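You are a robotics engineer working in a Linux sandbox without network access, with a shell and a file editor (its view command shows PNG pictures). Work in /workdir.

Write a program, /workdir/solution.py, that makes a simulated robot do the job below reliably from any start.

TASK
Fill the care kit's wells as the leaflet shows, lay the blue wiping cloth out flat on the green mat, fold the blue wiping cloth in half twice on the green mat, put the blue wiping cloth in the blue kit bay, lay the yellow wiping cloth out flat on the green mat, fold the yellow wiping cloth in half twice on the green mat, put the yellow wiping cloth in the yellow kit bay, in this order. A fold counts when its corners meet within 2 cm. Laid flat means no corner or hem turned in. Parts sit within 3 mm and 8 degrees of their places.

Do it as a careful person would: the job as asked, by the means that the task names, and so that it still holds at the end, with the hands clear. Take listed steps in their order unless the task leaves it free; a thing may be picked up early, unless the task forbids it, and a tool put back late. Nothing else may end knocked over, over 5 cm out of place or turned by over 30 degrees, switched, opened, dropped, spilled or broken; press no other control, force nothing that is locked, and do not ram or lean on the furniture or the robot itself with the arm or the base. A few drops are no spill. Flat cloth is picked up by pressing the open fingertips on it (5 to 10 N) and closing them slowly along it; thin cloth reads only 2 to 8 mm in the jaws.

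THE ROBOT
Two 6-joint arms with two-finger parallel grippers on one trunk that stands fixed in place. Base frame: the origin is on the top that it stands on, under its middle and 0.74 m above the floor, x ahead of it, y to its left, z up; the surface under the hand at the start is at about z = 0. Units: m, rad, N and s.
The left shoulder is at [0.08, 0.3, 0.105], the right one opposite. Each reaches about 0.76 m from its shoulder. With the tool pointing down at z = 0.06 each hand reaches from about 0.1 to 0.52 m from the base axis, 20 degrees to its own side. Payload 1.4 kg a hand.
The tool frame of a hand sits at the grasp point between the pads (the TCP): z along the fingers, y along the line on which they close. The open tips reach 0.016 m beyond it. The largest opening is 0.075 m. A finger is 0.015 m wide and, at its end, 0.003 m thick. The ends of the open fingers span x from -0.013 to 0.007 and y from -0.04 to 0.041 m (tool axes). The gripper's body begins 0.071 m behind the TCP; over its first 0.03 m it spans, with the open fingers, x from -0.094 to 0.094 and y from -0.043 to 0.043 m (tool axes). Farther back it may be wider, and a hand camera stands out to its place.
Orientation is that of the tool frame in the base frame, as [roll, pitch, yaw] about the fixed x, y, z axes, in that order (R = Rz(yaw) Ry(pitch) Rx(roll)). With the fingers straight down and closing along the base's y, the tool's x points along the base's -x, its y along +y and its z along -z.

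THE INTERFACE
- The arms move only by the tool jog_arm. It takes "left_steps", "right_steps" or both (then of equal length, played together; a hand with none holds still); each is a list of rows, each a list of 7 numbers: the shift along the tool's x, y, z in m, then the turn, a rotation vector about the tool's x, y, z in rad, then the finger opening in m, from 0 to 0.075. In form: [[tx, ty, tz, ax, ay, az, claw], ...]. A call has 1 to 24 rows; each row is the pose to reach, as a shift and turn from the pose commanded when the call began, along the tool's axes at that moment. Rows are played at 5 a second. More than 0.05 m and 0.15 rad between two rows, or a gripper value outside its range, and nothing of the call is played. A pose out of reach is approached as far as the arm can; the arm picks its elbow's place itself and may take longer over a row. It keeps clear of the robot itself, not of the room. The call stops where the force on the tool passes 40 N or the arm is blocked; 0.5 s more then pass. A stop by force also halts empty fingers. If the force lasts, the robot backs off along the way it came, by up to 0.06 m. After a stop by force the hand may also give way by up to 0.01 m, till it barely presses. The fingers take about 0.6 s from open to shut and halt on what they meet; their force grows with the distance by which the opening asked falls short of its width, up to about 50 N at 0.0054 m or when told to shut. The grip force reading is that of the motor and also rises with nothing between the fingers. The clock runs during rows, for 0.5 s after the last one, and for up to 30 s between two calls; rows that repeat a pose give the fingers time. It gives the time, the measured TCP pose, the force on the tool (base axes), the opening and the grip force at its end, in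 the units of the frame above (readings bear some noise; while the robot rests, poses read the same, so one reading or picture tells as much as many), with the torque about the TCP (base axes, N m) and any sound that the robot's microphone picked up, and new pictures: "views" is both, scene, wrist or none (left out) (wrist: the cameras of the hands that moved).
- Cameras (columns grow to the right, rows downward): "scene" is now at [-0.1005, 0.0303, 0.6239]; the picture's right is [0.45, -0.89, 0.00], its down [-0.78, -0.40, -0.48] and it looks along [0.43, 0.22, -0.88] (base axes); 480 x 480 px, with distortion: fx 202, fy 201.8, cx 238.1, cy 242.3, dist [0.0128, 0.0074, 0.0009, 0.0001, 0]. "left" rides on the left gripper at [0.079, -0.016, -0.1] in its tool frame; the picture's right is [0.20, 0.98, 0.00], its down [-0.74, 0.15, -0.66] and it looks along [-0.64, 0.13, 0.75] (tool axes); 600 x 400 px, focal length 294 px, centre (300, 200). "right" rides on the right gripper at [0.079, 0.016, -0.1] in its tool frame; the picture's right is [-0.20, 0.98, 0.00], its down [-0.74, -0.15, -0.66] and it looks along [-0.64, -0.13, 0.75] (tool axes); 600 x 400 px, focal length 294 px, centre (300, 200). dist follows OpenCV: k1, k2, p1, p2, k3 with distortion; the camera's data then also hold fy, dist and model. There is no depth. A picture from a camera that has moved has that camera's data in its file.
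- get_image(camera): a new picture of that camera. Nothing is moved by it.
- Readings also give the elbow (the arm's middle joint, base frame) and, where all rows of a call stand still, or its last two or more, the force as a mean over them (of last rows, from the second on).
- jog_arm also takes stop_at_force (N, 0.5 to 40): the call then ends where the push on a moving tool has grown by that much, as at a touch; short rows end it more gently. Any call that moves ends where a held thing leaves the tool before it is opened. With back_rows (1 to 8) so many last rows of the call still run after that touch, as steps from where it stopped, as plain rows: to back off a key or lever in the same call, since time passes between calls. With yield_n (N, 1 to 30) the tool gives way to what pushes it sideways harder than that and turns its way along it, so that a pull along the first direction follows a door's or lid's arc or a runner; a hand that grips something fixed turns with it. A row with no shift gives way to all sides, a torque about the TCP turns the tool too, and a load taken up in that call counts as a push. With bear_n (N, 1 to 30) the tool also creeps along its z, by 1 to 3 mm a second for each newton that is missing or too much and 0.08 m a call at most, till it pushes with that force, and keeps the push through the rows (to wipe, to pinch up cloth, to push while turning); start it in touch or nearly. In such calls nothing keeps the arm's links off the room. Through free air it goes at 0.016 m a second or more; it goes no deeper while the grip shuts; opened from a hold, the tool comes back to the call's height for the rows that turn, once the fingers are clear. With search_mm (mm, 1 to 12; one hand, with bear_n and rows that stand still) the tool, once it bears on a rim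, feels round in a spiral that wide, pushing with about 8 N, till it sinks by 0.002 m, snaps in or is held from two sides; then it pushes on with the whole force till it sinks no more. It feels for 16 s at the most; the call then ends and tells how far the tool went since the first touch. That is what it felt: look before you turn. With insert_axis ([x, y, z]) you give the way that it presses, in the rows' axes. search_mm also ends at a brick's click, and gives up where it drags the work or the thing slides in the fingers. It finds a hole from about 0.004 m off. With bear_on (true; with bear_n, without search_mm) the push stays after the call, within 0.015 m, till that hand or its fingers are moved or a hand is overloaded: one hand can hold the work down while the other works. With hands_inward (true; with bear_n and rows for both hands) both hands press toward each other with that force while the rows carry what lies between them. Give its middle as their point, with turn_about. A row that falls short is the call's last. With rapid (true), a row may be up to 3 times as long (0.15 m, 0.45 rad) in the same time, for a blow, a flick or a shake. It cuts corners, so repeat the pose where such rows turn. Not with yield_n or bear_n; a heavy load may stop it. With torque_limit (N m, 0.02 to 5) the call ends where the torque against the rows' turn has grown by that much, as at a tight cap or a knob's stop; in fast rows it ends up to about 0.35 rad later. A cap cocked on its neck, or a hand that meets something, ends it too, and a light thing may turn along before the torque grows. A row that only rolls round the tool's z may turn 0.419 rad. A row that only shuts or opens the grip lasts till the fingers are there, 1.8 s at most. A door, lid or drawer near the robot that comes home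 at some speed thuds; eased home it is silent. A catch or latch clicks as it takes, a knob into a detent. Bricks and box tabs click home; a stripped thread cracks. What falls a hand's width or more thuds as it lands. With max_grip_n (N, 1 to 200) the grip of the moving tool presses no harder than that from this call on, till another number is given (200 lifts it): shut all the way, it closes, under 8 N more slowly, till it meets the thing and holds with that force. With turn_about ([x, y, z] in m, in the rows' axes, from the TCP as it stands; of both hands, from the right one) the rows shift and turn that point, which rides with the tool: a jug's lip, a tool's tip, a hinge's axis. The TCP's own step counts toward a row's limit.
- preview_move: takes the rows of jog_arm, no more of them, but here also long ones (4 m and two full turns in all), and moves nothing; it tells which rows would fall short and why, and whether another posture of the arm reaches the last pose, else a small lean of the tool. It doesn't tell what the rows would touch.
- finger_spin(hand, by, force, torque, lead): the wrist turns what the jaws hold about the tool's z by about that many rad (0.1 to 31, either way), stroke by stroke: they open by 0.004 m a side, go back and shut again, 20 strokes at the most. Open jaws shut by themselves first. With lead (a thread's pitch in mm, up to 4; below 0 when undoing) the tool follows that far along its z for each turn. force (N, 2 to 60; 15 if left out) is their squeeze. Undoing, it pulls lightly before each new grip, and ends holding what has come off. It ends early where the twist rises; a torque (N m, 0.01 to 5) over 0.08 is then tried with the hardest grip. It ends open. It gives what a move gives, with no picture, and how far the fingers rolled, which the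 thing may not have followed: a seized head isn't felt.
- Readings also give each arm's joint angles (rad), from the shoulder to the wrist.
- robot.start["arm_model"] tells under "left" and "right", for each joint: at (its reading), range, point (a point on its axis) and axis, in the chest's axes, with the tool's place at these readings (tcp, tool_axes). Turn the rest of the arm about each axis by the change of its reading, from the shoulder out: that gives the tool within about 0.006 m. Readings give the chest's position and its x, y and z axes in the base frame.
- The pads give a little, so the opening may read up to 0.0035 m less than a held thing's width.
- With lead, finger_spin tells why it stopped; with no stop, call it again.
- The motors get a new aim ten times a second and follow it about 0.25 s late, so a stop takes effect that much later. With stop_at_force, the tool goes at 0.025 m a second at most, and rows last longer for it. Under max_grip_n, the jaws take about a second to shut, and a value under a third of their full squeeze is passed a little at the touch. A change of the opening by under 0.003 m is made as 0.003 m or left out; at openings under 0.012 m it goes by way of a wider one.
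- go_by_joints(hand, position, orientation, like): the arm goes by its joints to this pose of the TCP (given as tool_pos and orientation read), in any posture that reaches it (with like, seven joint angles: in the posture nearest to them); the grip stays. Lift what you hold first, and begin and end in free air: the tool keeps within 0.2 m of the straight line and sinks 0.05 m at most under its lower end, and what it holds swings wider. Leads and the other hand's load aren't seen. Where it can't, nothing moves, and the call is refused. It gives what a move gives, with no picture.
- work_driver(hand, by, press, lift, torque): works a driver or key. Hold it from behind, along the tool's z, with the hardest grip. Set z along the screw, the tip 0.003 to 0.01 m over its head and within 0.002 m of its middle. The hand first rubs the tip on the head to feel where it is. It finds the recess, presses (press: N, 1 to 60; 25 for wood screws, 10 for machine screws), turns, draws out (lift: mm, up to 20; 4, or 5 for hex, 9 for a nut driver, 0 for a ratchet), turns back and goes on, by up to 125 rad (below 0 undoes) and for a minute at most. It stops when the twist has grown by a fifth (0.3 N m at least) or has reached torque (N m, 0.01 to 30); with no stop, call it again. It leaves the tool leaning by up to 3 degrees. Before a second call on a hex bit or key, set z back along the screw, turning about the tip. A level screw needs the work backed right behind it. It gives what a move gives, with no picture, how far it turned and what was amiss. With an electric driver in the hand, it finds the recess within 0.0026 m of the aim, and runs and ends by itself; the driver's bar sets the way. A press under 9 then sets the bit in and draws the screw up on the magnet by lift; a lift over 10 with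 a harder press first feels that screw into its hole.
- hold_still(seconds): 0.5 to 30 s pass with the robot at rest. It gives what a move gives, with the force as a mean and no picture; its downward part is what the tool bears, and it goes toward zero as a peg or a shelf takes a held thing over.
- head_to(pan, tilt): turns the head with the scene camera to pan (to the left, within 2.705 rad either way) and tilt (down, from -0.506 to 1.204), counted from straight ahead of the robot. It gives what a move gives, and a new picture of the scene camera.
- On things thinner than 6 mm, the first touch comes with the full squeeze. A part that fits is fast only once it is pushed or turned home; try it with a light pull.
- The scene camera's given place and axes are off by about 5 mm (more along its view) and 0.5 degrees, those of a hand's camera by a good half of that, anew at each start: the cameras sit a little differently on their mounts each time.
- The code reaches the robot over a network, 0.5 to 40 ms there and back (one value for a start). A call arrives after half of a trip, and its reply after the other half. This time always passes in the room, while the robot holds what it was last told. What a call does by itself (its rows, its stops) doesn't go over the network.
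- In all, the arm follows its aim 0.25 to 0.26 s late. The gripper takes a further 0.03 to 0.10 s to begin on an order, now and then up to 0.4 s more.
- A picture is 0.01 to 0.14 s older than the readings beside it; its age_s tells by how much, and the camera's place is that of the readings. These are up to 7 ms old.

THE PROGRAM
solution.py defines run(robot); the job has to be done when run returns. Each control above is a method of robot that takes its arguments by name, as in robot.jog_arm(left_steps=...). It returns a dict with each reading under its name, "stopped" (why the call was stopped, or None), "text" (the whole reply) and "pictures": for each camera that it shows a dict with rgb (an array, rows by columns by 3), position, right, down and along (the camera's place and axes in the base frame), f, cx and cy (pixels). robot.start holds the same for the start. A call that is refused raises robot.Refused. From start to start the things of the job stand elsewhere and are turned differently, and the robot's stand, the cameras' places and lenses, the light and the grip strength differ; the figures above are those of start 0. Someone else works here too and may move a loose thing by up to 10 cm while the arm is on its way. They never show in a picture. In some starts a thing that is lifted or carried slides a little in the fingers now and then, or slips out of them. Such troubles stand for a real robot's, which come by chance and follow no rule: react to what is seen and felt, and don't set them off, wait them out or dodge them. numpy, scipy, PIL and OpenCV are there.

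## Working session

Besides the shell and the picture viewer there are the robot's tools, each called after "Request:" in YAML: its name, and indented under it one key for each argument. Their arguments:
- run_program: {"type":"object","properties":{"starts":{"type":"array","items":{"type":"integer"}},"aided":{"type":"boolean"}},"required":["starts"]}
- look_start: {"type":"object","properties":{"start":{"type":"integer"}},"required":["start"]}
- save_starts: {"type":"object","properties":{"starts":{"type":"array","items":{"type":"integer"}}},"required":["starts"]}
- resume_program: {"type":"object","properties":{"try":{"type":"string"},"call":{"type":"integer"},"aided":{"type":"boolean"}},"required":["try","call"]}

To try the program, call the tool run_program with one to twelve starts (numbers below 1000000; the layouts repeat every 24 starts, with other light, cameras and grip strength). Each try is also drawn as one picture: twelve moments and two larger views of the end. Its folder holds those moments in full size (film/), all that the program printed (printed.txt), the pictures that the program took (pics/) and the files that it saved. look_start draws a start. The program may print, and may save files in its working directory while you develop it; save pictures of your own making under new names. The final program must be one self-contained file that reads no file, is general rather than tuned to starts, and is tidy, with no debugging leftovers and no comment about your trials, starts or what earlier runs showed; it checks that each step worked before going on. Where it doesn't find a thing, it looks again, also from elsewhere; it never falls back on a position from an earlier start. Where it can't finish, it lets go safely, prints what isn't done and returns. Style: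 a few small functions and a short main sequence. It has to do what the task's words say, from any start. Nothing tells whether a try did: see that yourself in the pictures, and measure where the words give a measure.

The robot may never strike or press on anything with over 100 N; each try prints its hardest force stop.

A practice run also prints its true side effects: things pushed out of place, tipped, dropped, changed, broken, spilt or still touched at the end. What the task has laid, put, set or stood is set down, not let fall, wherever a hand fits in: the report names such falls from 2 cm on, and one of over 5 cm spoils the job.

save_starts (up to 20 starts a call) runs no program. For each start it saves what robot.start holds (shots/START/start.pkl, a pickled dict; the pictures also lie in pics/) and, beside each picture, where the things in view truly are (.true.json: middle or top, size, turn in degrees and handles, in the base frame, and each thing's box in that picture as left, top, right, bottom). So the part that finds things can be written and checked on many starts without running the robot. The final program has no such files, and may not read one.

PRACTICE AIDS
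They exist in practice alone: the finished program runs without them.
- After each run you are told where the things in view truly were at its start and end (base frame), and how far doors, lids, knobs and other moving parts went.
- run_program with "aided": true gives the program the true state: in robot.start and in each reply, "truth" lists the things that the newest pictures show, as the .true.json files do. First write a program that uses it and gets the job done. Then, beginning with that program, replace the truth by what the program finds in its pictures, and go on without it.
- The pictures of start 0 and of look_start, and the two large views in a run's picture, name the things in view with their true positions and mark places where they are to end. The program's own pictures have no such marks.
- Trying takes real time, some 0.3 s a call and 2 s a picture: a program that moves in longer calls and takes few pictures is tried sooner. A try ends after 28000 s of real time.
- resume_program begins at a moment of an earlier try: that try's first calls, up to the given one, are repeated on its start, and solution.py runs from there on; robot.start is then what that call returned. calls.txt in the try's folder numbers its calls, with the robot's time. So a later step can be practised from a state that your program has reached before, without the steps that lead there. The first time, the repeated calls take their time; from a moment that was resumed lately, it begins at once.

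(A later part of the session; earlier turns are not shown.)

View /workdir/tmp/a.png

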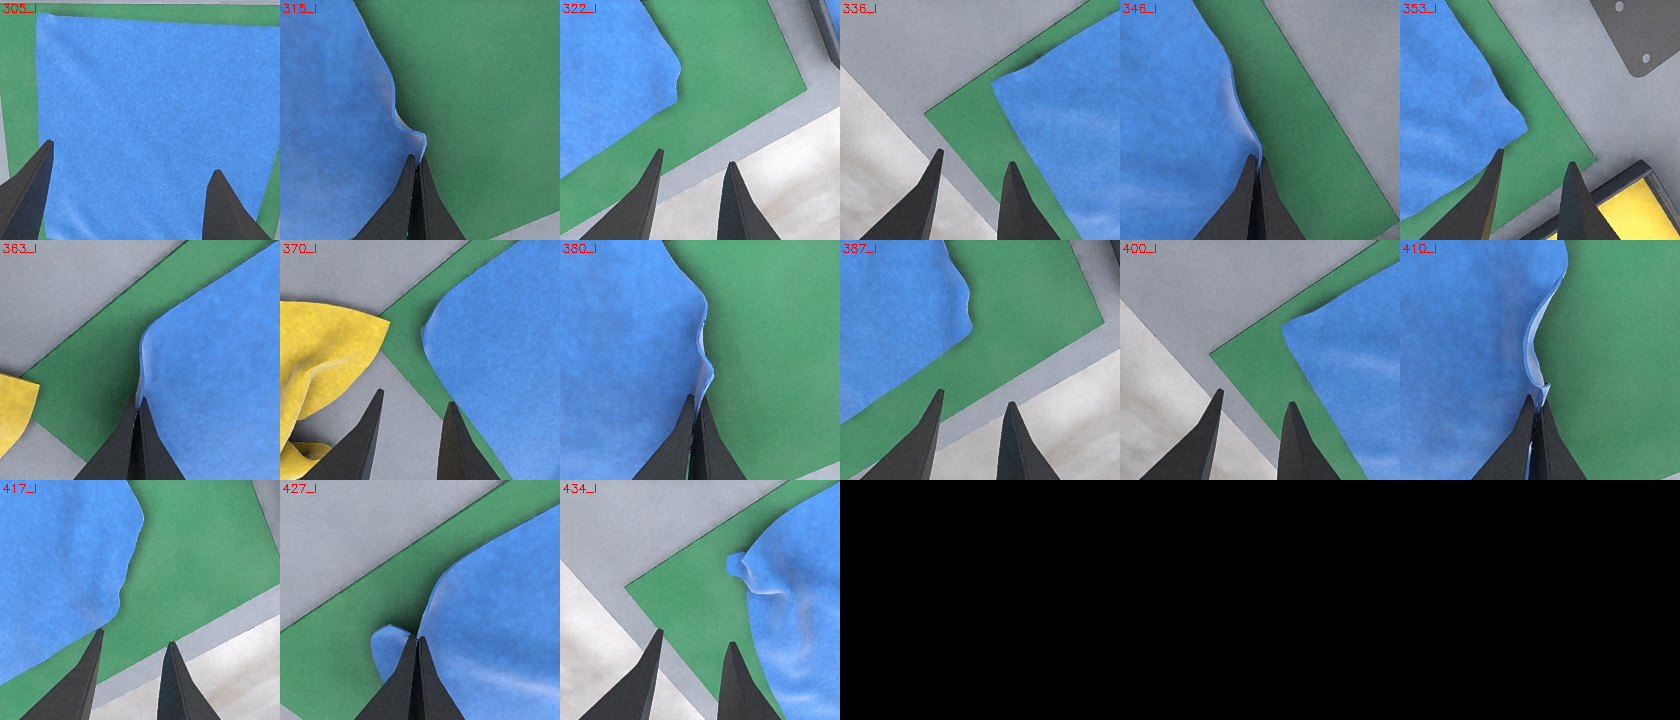

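```bash
cd /workdir && wc -l src/*.py && ls dev runs | head -120
```

```text
  334 src/cloth.py
  540 src/core.py
    8 src/main.py
  322 src/parts.py
 1204 total
dev:
build.sh
cal0.py
cal1.py
cal2.py
crops.py
dry.py
e1.py
e2.py
e3.py
e4.py
kin0.py
log.py
log_cloth.py
log_parts.py
m_c1.py
m_c2.py
m_c3.py
m_c4.py
m_c5.py
m_c6.py
m_c7.py
m_c8.py
m_c9.py
m_stiff.py
mont.py
off.py
plays.py
pv.py
quiet.py
tops.sh
viz.py

runs:
003_start0
004_start0
005_start0
005_start13
005_start2
006_start8
007_start0
007_start2
008_start2
009_start2
009_start5
010_start0
010_start1
010_start3
010_start4
010_start6
010_start7
011_start1
012_start1
013_start1
014_start1
015_start1
016_start1
017_start1
018_start1
019_start1
020_start1
021_start1
022_start1
023_start1
024_start1
```

```bash
cd /workdir && cat src/core.py
```

```text
"""Fills the care kit's wells, then spreads, folds and stows the two wiping cloths."""
import contextlib
import itertools
from collections import namedtuple

import cv2
import numpy as np
from scipy import ndimage
from scipy.spatial.transform import Rotation

UP = np.array([0.0, 0.0, 1.0])
OPEN = 0.075
TIP = np.array([-0.003, 0.0, 0.016])
MAT_HALF, MAT_TOP = 0.185, 0.002

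# The tray's frame lies midway between its bays: x towards the blue bay, y towards the wells.
TRAY_BOX, TRAY_TOP, TRAY_FLOOR = (-0.196, 0.196, -0.0985, 0.1825), 0.024, 0.0045
BAY_HALF, PAD_HALF, WELL_ROW, WELL_PLAY = 0.095, 0.091, 0.142, 0.0008
HIDDEN, SHADE, BLACK, WHITE, RED, ORANGE, YELLOW, GREEN, DEEP_GREEN, BLUE, PURPLE = range(11)
BAY_X = {BLUE: 0.097, YELLOW: -0.097}

# The parts in the leaflet's order. A band is (foot, top, half length, half width, colour).
Part = namedtuple("Part", "name well_x round grip_z bands")
PARTS = (
    Part("cleaner bottle", -0.1627, True, 0.058, ((0, .033, .021, .021, BLUE), (.033, .074, .021, .021, WHITE),
                                                  (.074, .082, .021, .021, BLUE), (.094, .110, .011, .011, WHITE))),
    Part("defoamer bottle", -0.1038, True, 0.040, ((0, .023, .016, .016, ORANGE), (.023, .054, .016, .016, WHITE),
                                                   (.054, .061, .016, .016, ORANGE), (.070, .085, .010, .010, BLACK))),
    Part("test strip tube", -0.0528, True, 0.050, ((0, .029, .013, .013, YELLOW), (.029, .056, .013, .013, WHITE),
                                                   (.056, .062, .013, .013, YELLOW), (.062, .074, .014, .014, WHITE))),
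    Part("grease pot", 0.0063, True, 0.022, ((0, .033, .023, .023, WHITE), (.033, .044, .024, .024, RED))),
    Part("drain stopper", 0.0712, True, 0.022, ((0, .027, .018, .018, BLACK), (.027, .040, .0203, .0203, BLACK))),
    Part("fuse case", 0.1242, False, 0.024, ((0, .036, .022, .011, PURPLE), (.036, .046, .023, .012, PURPLE))),
    Part("hand brush", 0.1722, False, 0.019, ((0, .028, .028, .015, DEEP_GREEN), (.028, .044, .025, .012, WHITE))),
)


class Trouble(Exception):
    """A step did not come out as it should."""


# ---------------------------------------------------------------- geometry

def frame(shift=(0, 0, 0), turn=(0, 0, 0)):
    """Homogeneous transforms from shifts and rotation vectors; both may be stacks."""
    shift, turn = np.broadcast_arrays(np.asarray(shift, float), np.asarray(turn, float))
    out = np.zeros(shift.shape[:-1] + (4, 4))
    out[..., :3, :3] = Rotation.from_rotvec(turn.reshape(-1, 3).copy()).as_matrix().reshape(turn.shape + (3,))
    out[..., :3, 3], out[..., 3, 3] = shift, 1
    return out


def level(x, y, yaw=0.0, z=0.0):
    return frame((x, y, z), (0, 0, yaw))


def apply(pose, points):
    return np.asarray(points) @ np.swapaxes(pose[..., :3, :3], -1, -2) + (
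        pose[..., :3, 3] if np.ndim(points) == 1 else pose[..., None, :3, 3])


def turn_of(pose):
    return Rotation.from_matrix(pose[..., :3, :3]).as_rotvec()


def raised(pose, by):
    return frame(UP * by) @ pose


def heading(vector):
    return np.arctan2(vector[..., 1], vector[..., 0])


def ahead(yaw):
    return np.stack([np.cos(yaw), np.sin(yaw), np.zeros_like(yaw)], -1)


def wrap(angle, period=2 * np.pi):
    return (angle + period / 2) % period - period / 2


def norm(vector):
    return np.linalg.norm(vector, axis=-1)


def unit(vector):
    return vector / (norm(vector)[..., None] + 1e-12)


def hand_pose(tip, yaw, tilt):
    """The tool with its fingertips at `tip`, its camera facing `yaw` and its fingers leaning that way by `tilt`."""
    yaw, tilt = np.asarray(yaw, float)[..., None], np.asarray(tilt, float)[..., None]
    return frame(tip, yaw * UP) @ frame(turn=(np.pi - tilt) * [0, 1, 0]) @ frame(-TIP)


def between(first, last, count=8):
    """`count` poses on the straight way from `first` (left out) to `last`."""
    share = np.arange(1, count + 1)[:, None] / count
    step = np.linalg.inv(first) @ last
    return first @ frame(share * step[:3, 3], share * turn_of(step))


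# ---------------------------------------------------------------- arms

class Arm:
    """One arm's kinematics, as read and as corrected by the errors that the pictures reveal."""
    JOINTS = [0, 1, 3, 4, 5, 6]
    STIFFNESS = np.array([80, 80, 80, 10, 10, 10])
    # Joint zeros, sag, backlash, the base's place and the camera's mount.
    ERROR_SPREAD = np.r_[.008, .012, .015, .03, .03, .03, [.015] * 3, [.05] * 3, [.002] * 6,
                         [.003] * 3, .006, .015, .004, [.003] * 3, [.005] * 3]

    def __init__(self, side, start, errors):
        self.side, self.errors = side, errors
        model, chest = start["arm_model"][side], np.array(start["chest position"])
        self.at, self.limits, self.axes = (np.array(model[key])[self.JOINTS] for key in ("at", "range", "axis"))
        self.points = np.array(model["point"])[self.JOINTS] + chest
        self.tool = frame(model["tcp"] + chest, Rotation.from_matrix(np.transpose(model["tool_axes"])).as_rotvec())
        self.base = self.points[0] * [1, 1, 0]
        self.straighten()
        self.read(start)
        self.mount = np.linalg.inv(self.chain(self.q)[-1] @ self.tool) @ camera_pose(start["pictures"][side])
        self.command, self.goal, self.grip = self.q, self.q, OPEN

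    def straighten(self):
        """Restates the model with the arm pointing ahead and the wrist in its plane, as `inverse` needs it."""
        straight = np.r_[0, self.at[1:4], self.limits[4].mean(), 0]
        links = self.chain(straight)
        self.points = np.array([apply(link, point) for link, point in zip(links, self.points)])
        self.axes = np.array([link[:3, :3] @ axis for link, axis in zip(links, self.axes)])
        self.at, self.tool = straight, links[-1] @ self.tool
        self.wrist = self.points[5] + self.axes[5] * ((self.points[4] - self.points[5]) @ self.axes[5])

    def read(self, reply):
        self.q = np.array(reply[self.side + "_joint angles"])[self.JOINTS]
        self.width = reply[self.side + "_gripper_width"]

    def chain(self, q):
        turns = frame(self.points, (q - self.at)[..., None] * self.axes) @ frame(-self.points)
        return list(itertools.accumulate(np.moveaxis(turns, -3, 0), np.matmul))

    def inverse(self, pose):
        """Joint angles for poses as read; NaN where the arm is too short."""
        wrist = apply(pose @ np.linalg.inv(self.tool), self.wrist) - self.base
        swing = heading(wrist)
        rest = (np.linalg.inv(frame(turn=swing[..., None] * UP) @ self.tool) @ pose)[..., :3, :3]
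        pitch = np.arctan2(rest[..., 0, 2], rest[..., 2, 2])
        yaw, roll = np.arcsin(-rest[..., 1, 2].clip(-1, 1)), np.arctan2(rest[..., 1, 0], rest[..., 1, 1])
        knots = (np.vstack([self.points[1:4], self.wrist]) - self.base) @ [1, 0, 1j]
        upper, fore, hand = np.diff(knots)
        span = norm(wrist[..., :2]) + 1j * wrist[..., 2] - hand * np.exp(-1j * pitch) - knots[0]
        with np.errstate(invalid="ignore"):
            bend = np.arccos((abs(upper) ** 2 + abs(span) ** 2 - abs(fore) ** 2) / (2 * abs(upper) * abs(span)))
            elbow = abs(upper) * np.exp(1j * (np.angle(span) + bend))
            first, second = np.angle(upper / elbow), np.angle(fore / (span - elbow))
        signs = np.sign([self.axes[0, 2], 1, 1, 1, self.axes[4] @ self.tool[:3, 0], self.axes[5] @ self.tool[:3, 2]])
        return self.at + signs * np.stack([swing, first, second - first, pitch - second, yaw, roll], -1)

    def levers(self, q, spot):
        """The joints' torques for each newton that pulls down at this spot of the hand."""
        links = self.chain(q)
        return np.stack([np.cross(apply(links[-1], spot) - apply(link, point), link[..., :3, :3] @ axis)[..., 2]
                         for link, point, axis in zip(links, self.points, self.axes)], -1)

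    def true_pose(self, q, errors=None, lag=0.0):
        zero, sag, backlash, base, _ = np.split(self.errors if errors is None else errors, 5, -1)
        levers = self.levers(q, self.wrist + 0.06 * self.tool[:3, 2])
        bent = self.chain(q + zero + sag * levers + backlash * np.tanh(lag / 0.002))[-1] @ self.tool
        return frame(self.base + base[..., :3], base[..., 3:]) @ frame(-self.base) @ bent

    def camera(self, errors):
        mount = frame(errors[..., 24:27], errors[..., 27:30])
        return self.true_pose(self.q, errors, self.command - self.q) @ self.mount @ mount

    @property
    def pose(self):
        """Where the tool truly is."""
        return self.true_pose(self.q, lag=self.command - self.q)

    @property
    def aim(self):
        """Where the tool was last sent."""
        return self.true_pose(self.goal)

    def solve(self, pose):
        """Joint angles that truly bring the tool to these poses."""
        q = self.inverse(pose)
        for _ in range(3):
            near = np.where(np.isnan(q), self.at, q)
            q = self.inverse(self.chain(near)[-1] @ self.tool @ np.linalg.inv(self.true_pose(near)) @ pose)
        return q

    def room(self, pose):
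        """How far (rad) the joints stay from their ends at these poses; below zero where they are out of reach."""
        q = self.solve(pose)
        return np.nan_to_num(np.minimum(q - self.limits[:, 0] - [0, 0, .2, 0, .2, 0],
                                        self.limits[:, 1] - q - [0, 0, .2, 0, .2, 0]).min(-1), nan=-9.0)

    def leaned(self, pose, room=0.04):
        """These poses, with the fingers leaning outward about their tips as far as the joints need."""
        tip = pose[..., :3, :3] @ TIP + pose[..., :3, 3]
        axis = unit(np.cross(tip - self.base, UP))
        leans = np.radians(np.arange(0, 100, 1.0))
        fits = self.room(frame(tip, np.multiply.outer(leans, axis)) @ frame(-tip) @ pose) > room
        if not fits.any(0).all():
            raise Trouble(f"the {self.side} hand does not reach {tip[~fits.any(0)][0].round(2)}")
        return frame(tip, leans[fits.argmax(0), None] * axis) @ frame(-tip) @ pose

    def rows(self, path, grips):
        steps = np.linalg.inv(self.chain(self.command)[-1] @ self.tool) @ self.chain(path)[-1] @ self.tool
        return np.c_[steps[:, :3, 3], turn_of(steps), np.clip(grips, 0, OPEN)].tolist()


# ---------------------------------------------------------------- pictures

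def camera_pose(picture):
    axes = np.transpose([picture["right"], picture["down"], picture["along"]])
    return frame(picture["position"], Rotation.from_matrix(axes).as_rotvec())


def colour_labels(rgb):
    hue, saturation, value = cv2.split(cv2.cvtColor(rgb / np.float32(255), cv2.COLOR_RGB2HSV))
    by_hue = np.array([RED, ORANGE, YELLOW, GREEN, BLUE, PURPLE, RED], np.uint8)
    labels = by_hue[np.digitize(hue, [9, 33, 75, 180, 238, 310])]
    plain = (saturation < np.where(labels == BLUE, 0.42, 0.3)) | (saturation * value < np.where(labels == BLUE, .13, .08))
    labels[plain] = np.where(value[plain] < 0.43, BLACK, WHITE)
    if (labels == GREEN).sum() > 2000:
        labels[(labels == GREEN) & (saturation > np.percentile(saturation[labels == GREEN], 30) + 0.15)] = DEEP_GREEN
    return labels


def finger_corners(width, side):
    """The corners of one finger in the tool's frame."""
    ends = (((-0.008, 0.002), 0.003, 0.016), ((-0.075, 0.010), 0.026, -0.062), ((-0.09, 0.008), 0.022, -0.085))
    return np.array([(x, side * (width / 2 + y), z) for xs, thick, z in ends for x in xs for y in (0, thick)])


class View:
    """A picture with its colours labelled and its camera's true pose."""

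    def __init__(self, picture, arm=None):
        self.focal = np.array([picture["f"], picture.get("fy", picture["f"])])
        self.centre = np.array([picture["cx"], picture["cy"]]) - 0.5
        self.pose, rgb = camera_pose(picture), np.ascontiguousarray(picture["rgb"])
        if "dist" in picture:
            matrix = np.vstack([np.c_[np.diag(self.focal), self.centre], [0, 0, 1]])
            rgb = cv2.undistort(rgb, matrix, np.array(picture["dist"], float))
        self.rgb = cv2.GaussianBlur(rgb.astype(np.float32), (0, 0), 0.7)
        self.labels = colour_labels(self.rgb)
        if arm:
            self.hide_hand(self.pose @ np.linalg.inv(arm.mount @ frame(arm.errors[24:27], arm.errors[27:])), arm.width)

    def hide_hand(self, tool, width):
        near = np.zeros(self.labels.shape, np.uint8)
        near[int(0.8 * len(near)):] = 1
        for side in (-1, 1):
            outline = self.project(apply(tool, finger_corners(width, side)))
            cv2.fillConvexPoly(near, cv2.convexHull(outline.astype(np.int32)), 1)
        dark = (self.labels == BLACK) & (cv2.dilate(near, np.ones((21, 21))) > 0)
        self.labels[dark | (cv2.erode(near, np.ones((13, 13))) > 0)] = HIDDEN

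    @property
    def eye(self):
        return self.pose[:3, 3]

    def project(self, points, pose=None):
        local = apply(np.linalg.inv(self.pose if pose is None else pose), points)
        return (local[..., :2] / np.maximum(local[..., 2:], 1e-4) * self.focal + self.centre).clip(-9999, 9999)

    def ground(self, pixels, height):
        """Where the rays through these pixels meet the level `height`."""
        flat = (np.asarray(pixels, float) - self.centre) / self.focal
        rays = np.concatenate([flat, np.ones_like(flat[..., :1])], -1) @ self.pose[:3, :3].T
        return self.eye + rays * (height - self.eye[2]) / np.minimum(rays[..., 2:], -1e-3)

    def label_at(self, pixels):
        column, row = np.moveaxis(np.rint(pixels).astype(int), -1, 0)
        rows, columns = self.labels.shape
        inside = (column >= 0) & (column < columns) & (row >= 0) & (row < rows)
        return np.where(inside, self.labels[row.clip(0, rows - 1), column.clip(0, columns - 1)], HIDDEN)

    def edges(self, points, tangents, outward, colours, reach):
        """Seeks each model point's edge within `reach` pixels. SHADE stands for an edge that is darker inside.

        Gives which edges were found, their pixels and their normals."""
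        pixels = self.project(points)
        normals = unit((self.project(points + 1e-4 * tangents) - pixels) @ [[0, 1], [-1, 0]])
        normals *= np.sign(((self.project(points + 1e-4 * outward) - pixels) * normals).sum(1))[:, None]
        offsets = np.arange(-np.ceil(reach) - 3, np.ceil(reach) + 3.1, 0.5)
        track = (pixels[:, None] + normals[:, None] * offsets[:, None]).astype(np.float32)
        rgb, labels = cv2.remap(self.rgb, track, None, cv2.INTER_LINEAR), self.label_at(track)
        change, inner, outer, own = rgb[:, 7:-5] - rgb[:, 5:-7], labels[:, :-12], labels[:, 12:], colours[:, None]
        strength = np.where(own == SHADE, change.mean(2), np.abs(change) @ [0.3, 0.5, 0.2])
        fits = np.where(own == SHADE, np.maximum(inner, outer) <= WHITE,
                        (inner == own) & ((outer != own) | (own == DEEP_GREEN)))
        fits &= (np.minimum(inner, outer) != HIDDEN) & (strength >= ndimage.maximum_filter1d(strength, 3).clip(4))
        best = np.where(fits, strength, 0)[:, 1:-1].argmax(1) + 1
        every = np.arange(len(points))
        before, peak, after = (strength[every, best + k] for k in (-1, 0, 1))
        offset = offsets[best + 6] + 0.25 * (before - after) / np.minimum(before - 2 * peak + after, -1e-6)
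        found = fits[every, best]
        return found, (pixels + normals * offset[:, None])[found], normals[found]


def robust_step(slopes, misses, stiffness, drift, reach):
    """A change of parameters that removes the pixel misses, held back by a prior and deaf to outliers."""
    step = np.zeros(len(drift))
    for scale in reach * np.array([1, 0.5, 0.25, 0.15, 0.15]):
        weights = 1 / (1 + ((misses + slopes @ step) / scale) ** 2) ** 2 / max(1, reach / 4) ** 2
        certainty = stiffness + slopes.T @ (slopes * weights[:, None])
        step = -np.linalg.solve(certainty, slopes.T @ (weights * misses) + stiffness @ drift)
    return step, certainty


def box_outline(left, right, near, far, count):
    """Points on a rectangle's sides, clear of its corners, and their outward directions."""
    outward = np.repeat(ahead(np.arange(4) * np.pi / 2).round(), count, 0)
    square = outward + np.cross(UP, outward) * np.tile(np.linspace(-0.85, 0.85, count), 4)[:, None]
    return square * [(right - left) / 2, (far - near) / 2, 0] + [(left + right) / 2, (near + far) / 2, 0], outward


def mat_edges(eye):
    points, outward = box_outline(-MAT_HALF, MAT_HALF, -MAT_HALF, MAT_HALF, 40)
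    points[:, 2] = np.where(((eye - points) * outward).sum(1) < 0, MAT_TOP, 0)
    return points, outward, np.full(len(points), GREEN)


def tray_edges(eye):
    points, outward = box_outline(*TRAY_BOX, 30)
    points[:, 2] = np.where(((eye - points) * outward).sum(1) < 0, TRAY_TOP, 0)
    edges = [(points, outward, SHADE)]
    for colour, x in BAY_X.items():
        points, outward = box_outline(x - PAD_HALF, x + PAD_HALF, -PAD_HALF, PAD_HALF, 16)
        seen = ((eye - points) * outward).sum(1) < 0.1 * eye[2]
        edges.append((points[seen] + UP * TRAY_FLOOR, outward[seen], colour))
    for part in PARTS:
        along, across = np.add(part.bands[0][2:4], WELL_PLAY)
        ring = ahead(np.arange(20) * np.pi / 10)
        points, outward = (ring * along, ring) if part.round else box_outline(-across, across, -along, along, 5)
        edges.append((points + [part.well_x, WELL_ROW, TRAY_TOP], outward, SHADE))
    points, outward, colours = zip(*edges)
    return np.vstack(points), np.vstack(outward), np.repeat(colours, [len(group) for group in points])


# ---------------------------------------------------------------- the robot at its table

class Rig:
    """Moves the arms and takes pictures. Each picture of the mat or the tray refines one joint estimate of
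    their places and of the arms' and cameras' errors."""
    LEFT, RIGHT, SCENE, MAT, TRAY, SHOT = (slice(a, b) for a, b in itertools.pairwise((0, 30, 60, 66, 69, 72, 78)))
    SPREAD = np.r_[Arm.ERROR_SPREAD, Arm.ERROR_SPREAD, .006, .006, .012, [.01] * 3, [.02, .02, .06] * 2,
                   [.0007] * 3, [.003] * 3]

    def __init__(self, robot):
        self.robot = robot
        self.state, self.doubt = np.zeros(len(self.SPREAD)), np.diag(self.SPREAD ** 2)
        self.left = Arm("left", robot.start, self.state[self.LEFT])
        self.right = Arm("right", robot.start, self.state[self.RIGHT])
        self.arms = (self.left, self.right)

    @property
    def mat(self):
        return level(*self.state[self.MAT])

    @property
    def tray(self):
        return level(*self.state[self.TRAY])

    def snap(self, arm=None):
        name = arm.side if arm else "scene"
        return View(self.robot.get_image(camera=name)["pictures"][name], arm)

    def look(self, arm=None):
        return self.register(self.snap(arm), arm)

    def register(self, view, arm):
        """Fits the edges of the mat and the tray to the view, and gives it back with its true pose."""
        given = view.pose

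        def camera(state):
            scene, shot = state[..., self.SCENE], state[..., self.SHOT]
            pose = (arm.camera(state[..., self.LEFT if arm is self.left else self.RIGHT]) if arm
                    else given @ frame(scene[..., :3], scene[..., 3:]))
            return pose @ frame(shot[..., :3], shot[..., 3:])

        self.state[self.SHOT] = self.doubt[self.SHOT] = self.doubt[:, self.SHOT] = 0
        self.doubt[self.SHOT, self.SHOT] = np.diag(self.SPREAD[self.SHOT] ** 2)
        prior, stiffness = self.state.copy(), np.linalg.inv(self.doubt)
        for reach in (32, 16, 8, 4, 3, 2.5):
            states = self.state + 1e-6 * np.eye(len(prior) + 1, len(prior), -1)
            cameras = camera(states)
            view.pose = cameras[0]
            misses = np.hstack([self.edge_misses(view, cameras, states[:, part], model, reach)
                                for part, model in ((self.MAT, mat_edges), (self.TRAY, tray_edges))])
            slopes = (misses[1:] - misses[0]).T / 1e-6
            expected = np.sqrt(((slopes @ self.doubt) * slopes).sum(1))
            likely = np.abs(misses[0] - slopes @ (self.state - prior)) < 3.5 * expected + 1
            step, certainty = robust_step(slopes[likely], misses[0, likely], stiffness, self.state - prior, reach)
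            self.state += step
        self.doubt, view.pose = np.linalg.inv(certainty), camera(self.state)
        return view

    @staticmethod
    def edge_misses(view, cameras, places, model, reach):
        places = frame(places * [1, 1, 0], places * UP)
        local, outward, colours = model(apply(np.linalg.inv(places[0]), view.eye))
        if reach > 8:
            local, outward, colours = (values[colours != SHADE] for values in (local, outward, colours))
        outward = outward @ places[0, :3, :3].T
        found, pixels, normals = view.edges(apply(places[0], local), np.cross(UP, outward), outward, colours, reach)
        return ((view.project(apply(places, local[found]), cameras) - pixels) * normals).sum(-1)

    def jog(self, **arguments):
        reply = self.robot.jog_arm(**arguments)
        for arm in self.arms:
            arm.read(reply)
        return reply

    def rebase(self, arm):
        """Makes the measured pose the commanded one, after a move that the robot has cut short."""
        pose = arm.chain(arm.q)[-1] @ arm.tool
        with contextlib.suppress(self.robot.Refused):
            self.robot.go_by_joints(hand=arm.side, position=pose[:3, 3].tolist(),
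                                    orientation=Rotation.from_matrix(pose[:3, :3]).as_euler("xyz").tolist())

    def play(self, paths, grips=None, trimmed=False, **options):
        """Plays joint paths, one for each arm that moves. `trimmed` keeps the correction that `settle` found."""
        count = len(next(iter(paths.values())))
        grips = {arm: np.broadcast_to((grips or {}).get(arm, arm.grip), count) for arm in paths}
        trims = {arm: (arm.command - arm.goal) * trimmed for arm in paths}
        paths = {arm: np.clip(path, *(arm.limits + [0.005, -0.005]).T) for arm, path in paths.items()}
        for chunk in np.array_split(np.arange(count), -(-count // 24)):
            rows = {arm.side + "_steps": arm.rows(path[chunk] + trims[arm], grips[arm][chunk])
                    for arm, path in paths.items()}
            reply = self.jog(**rows, **options)
            short = "out of reach" in reply["text"]
            stopped = reply["stopped"] or short and "the robot cut a move short"
            for arm, path in paths.items():
                if short:
                    self.rebase(arm)
                arm.goal, arm.grip = arm.q if stopped else path[chunk[-1]], grips[arm][chunk[-1]]
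                arm.command = arm.q if stopped else arm.goal + trims[arm]
            if stopped:
                raise Trouble(stopped)

    def follow(self, paths, speed=0.15, grips=None, rest=0, **options):
        """Plays finely spaced joint paths at this speed of the faster hand, then rests for so many rows."""
        if any(np.isnan(path).any() for path in paths.values()):
            raise Trouble("a move leads out of reach")
        tools = np.array([arm.chain(path)[-1] @ arm.tool for arm, path in paths.items()])
        steps = np.linalg.inv(tools[:, :-1]) @ tools[:, 1:]
        turns = norm(turn_of(steps.reshape(-1, 4, 4))).reshape(len(paths), -1)
        clock = np.r_[0, np.cumsum(np.maximum(norm(steps[..., :3, 3]) * 5 / speed, turns / 0.13).max(0) + 1e-9)]
        ticks = np.r_[np.linspace(0, clock[-1], int(clock[-1]) + 2)[1:], [clock[-1]] * rest]
        self.play({arm: np.transpose([np.interp(ticks, clock, angles) for angles in path.T])
                   for arm, path in paths.items()}, grips, **options)

    def move(self, ways, room=None, **options):
        """Takes the hands in straight lines through their poses. With `room`, they lean wherever the reach needs it."""
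        poses = {arm: np.concatenate([*map(between, [arm.aim, *way], way)]) for arm, way in ways.items()}
        self.follow({arm: np.vstack([arm.goal, arm.solve(way if room is None else arm.leaned(way, room))])
                     for arm, way in poses.items()}, **options)

    def swing(self, poses, grips=None):
        """Takes each arm to its pose by turning the joints evenly; for free air."""
        self.follow({arm: np.linspace(arm.command, arm.solve(pose), 30) for arm, pose in poses.items()}, 0.23, grips, 1)

    def set_grip(self, arm, widths, **options):
        self.play({arm: np.tile(arm.goal, (len(widths), 1))}, {arm: widths}, trimmed=True, **options)

    def press(self, arms, force):
        """Has the fingertips bear straight down with this force, by winding up the soft joints."""
        goals = {arm: arm.goal for arm in arms}
        self.play({arm: goal + np.outer((0.5, 1), force * arm.levers(goal, apply(arm.tool, TIP)) / arm.STIFFNESS)
                   for arm, goal in goals.items()})
        for arm, goal in goals.items():
            arm.goal = goal

    def settle(self, arm, pose):
        """Works the joints' friction and the load's sag off, until the fingertips are at the pose."""
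        goal = arm.solve(pose)
        for _ in range(4):
            if norm(apply(arm.pose, TIP) - apply(pose, TIP)) < 0.0012:
                break
            self.play({arm: (arm.command + 0.7 * np.clip(goal - arm.q, -0.03, 0.03))[None]})
        arm.goal = goal

    def viewpoint(self, arm, eye, target):
        """A pose that shows `target` in the free part of the hand's picture, from `eye` or a little lower."""
        for drop in np.arange(0, 0.15, 0.02):
            place = np.asarray(eye) - UP * drop
            sight = unit(np.asarray(target) - place)
            facing = Rotation.align_vectors([sight], [[0, -0.22, 1]])[0].as_rotvec()
            rolls = np.linspace(0, 2 * np.pi, 72, endpoint=False)[:, None] * sight
            poses = frame(place, rolls) @ frame(turn=facing) @ np.linalg.inv(arm.mount)
            poses = poses[arm.room(poses) > 0.04]
            if len(poses):
                return poses[np.abs(arm.solve(poses) - arm.goal).max(1).argmin()]
        raise Trouble(f"the {arm.side} camera cannot look at {np.round(target, 2)}")

    def look_from(self, arm, eye, target):
        self.swing({arm: self.viewpoint(arm, eye, target)}, {arm: OPEN})
        return self.look(arm)


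def patches(view, colour, height):
    """The patches of one colour on the table, seen at that height, as (area, points), the largest first."""
    step = 0.004
    grid = np.stack(np.meshgrid(np.arange(0, 0.65, step), np.arange(-0.5, 0.95, step), [height]), -1)[:, :, 0]
    marks, count = ndimage.label(ndimage.binary_opening(view.label_at(view.project(grid)) == colour))
    found = [grid[marks == mark] for mark in range(1, count + 1)]
    return sorted(((len(points) * step ** 2, points) for points in found), key=lambda patch: -patch[0])


def find_square(view, colour, side, fill):
    """The middle and the turn of a square patch of that colour and size, or None."""
    for area, points in patches(view, colour, MAT_TOP):
        middle, sides, angle = cv2.minAreaRect(points[:, :2].astype(np.float32))
        if np.abs(np.divide(sides, side) - 1).max() < 0.17 and area > fill * np.prod(sides):
            return np.r_[middle, wrap(np.radians(angle), np.pi / 2)]
    return None


def find_mat_and_tray(rig):
    """Finds both in the scene camera's picture, with the left arm turned out of its way."""
    rig.robot.head_to(pan=0.35, tilt=1.0)
    rig.move({arm: [arm.leaned(raised(arm.aim, 0.1))] for arm in rig.arms})
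    squares = {}
    for swing in (-0.7, 0.9, -0.95, 0.5):
        rig.swing({rig.left: hand_pose(rig.left.base + 0.48 * ahead(swing) + 0.2 * UP, swing, 0.65)})
        view = rig.snap()
        for colour, side, fill in ((GREEN, 2 * MAT_HALF, 0.6), (BLUE, 2 * PAD_HALF, 0.7), (YELLOW, 2 * PAD_HALF, 0.7)):
            square = find_square(view, colour, side, fill)
            if square is not None:
                squares[colour] = square
        if len(squares) == 3 and abs(norm((squares[BLUE] - squares[YELLOW])[:2]) - 2 * BAY_X[BLUE]) < 0.03:
            rig.state[rig.MAT] = squares[GREEN]
            rig.state[rig.TRAY] = *(squares[BLUE] + squares[YELLOW])[:2] / 2, heading(squares[BLUE] - squares[YELLOW])
            return rig.register(view, None)
    raise Trouble("the mat and the tray were not found")
```

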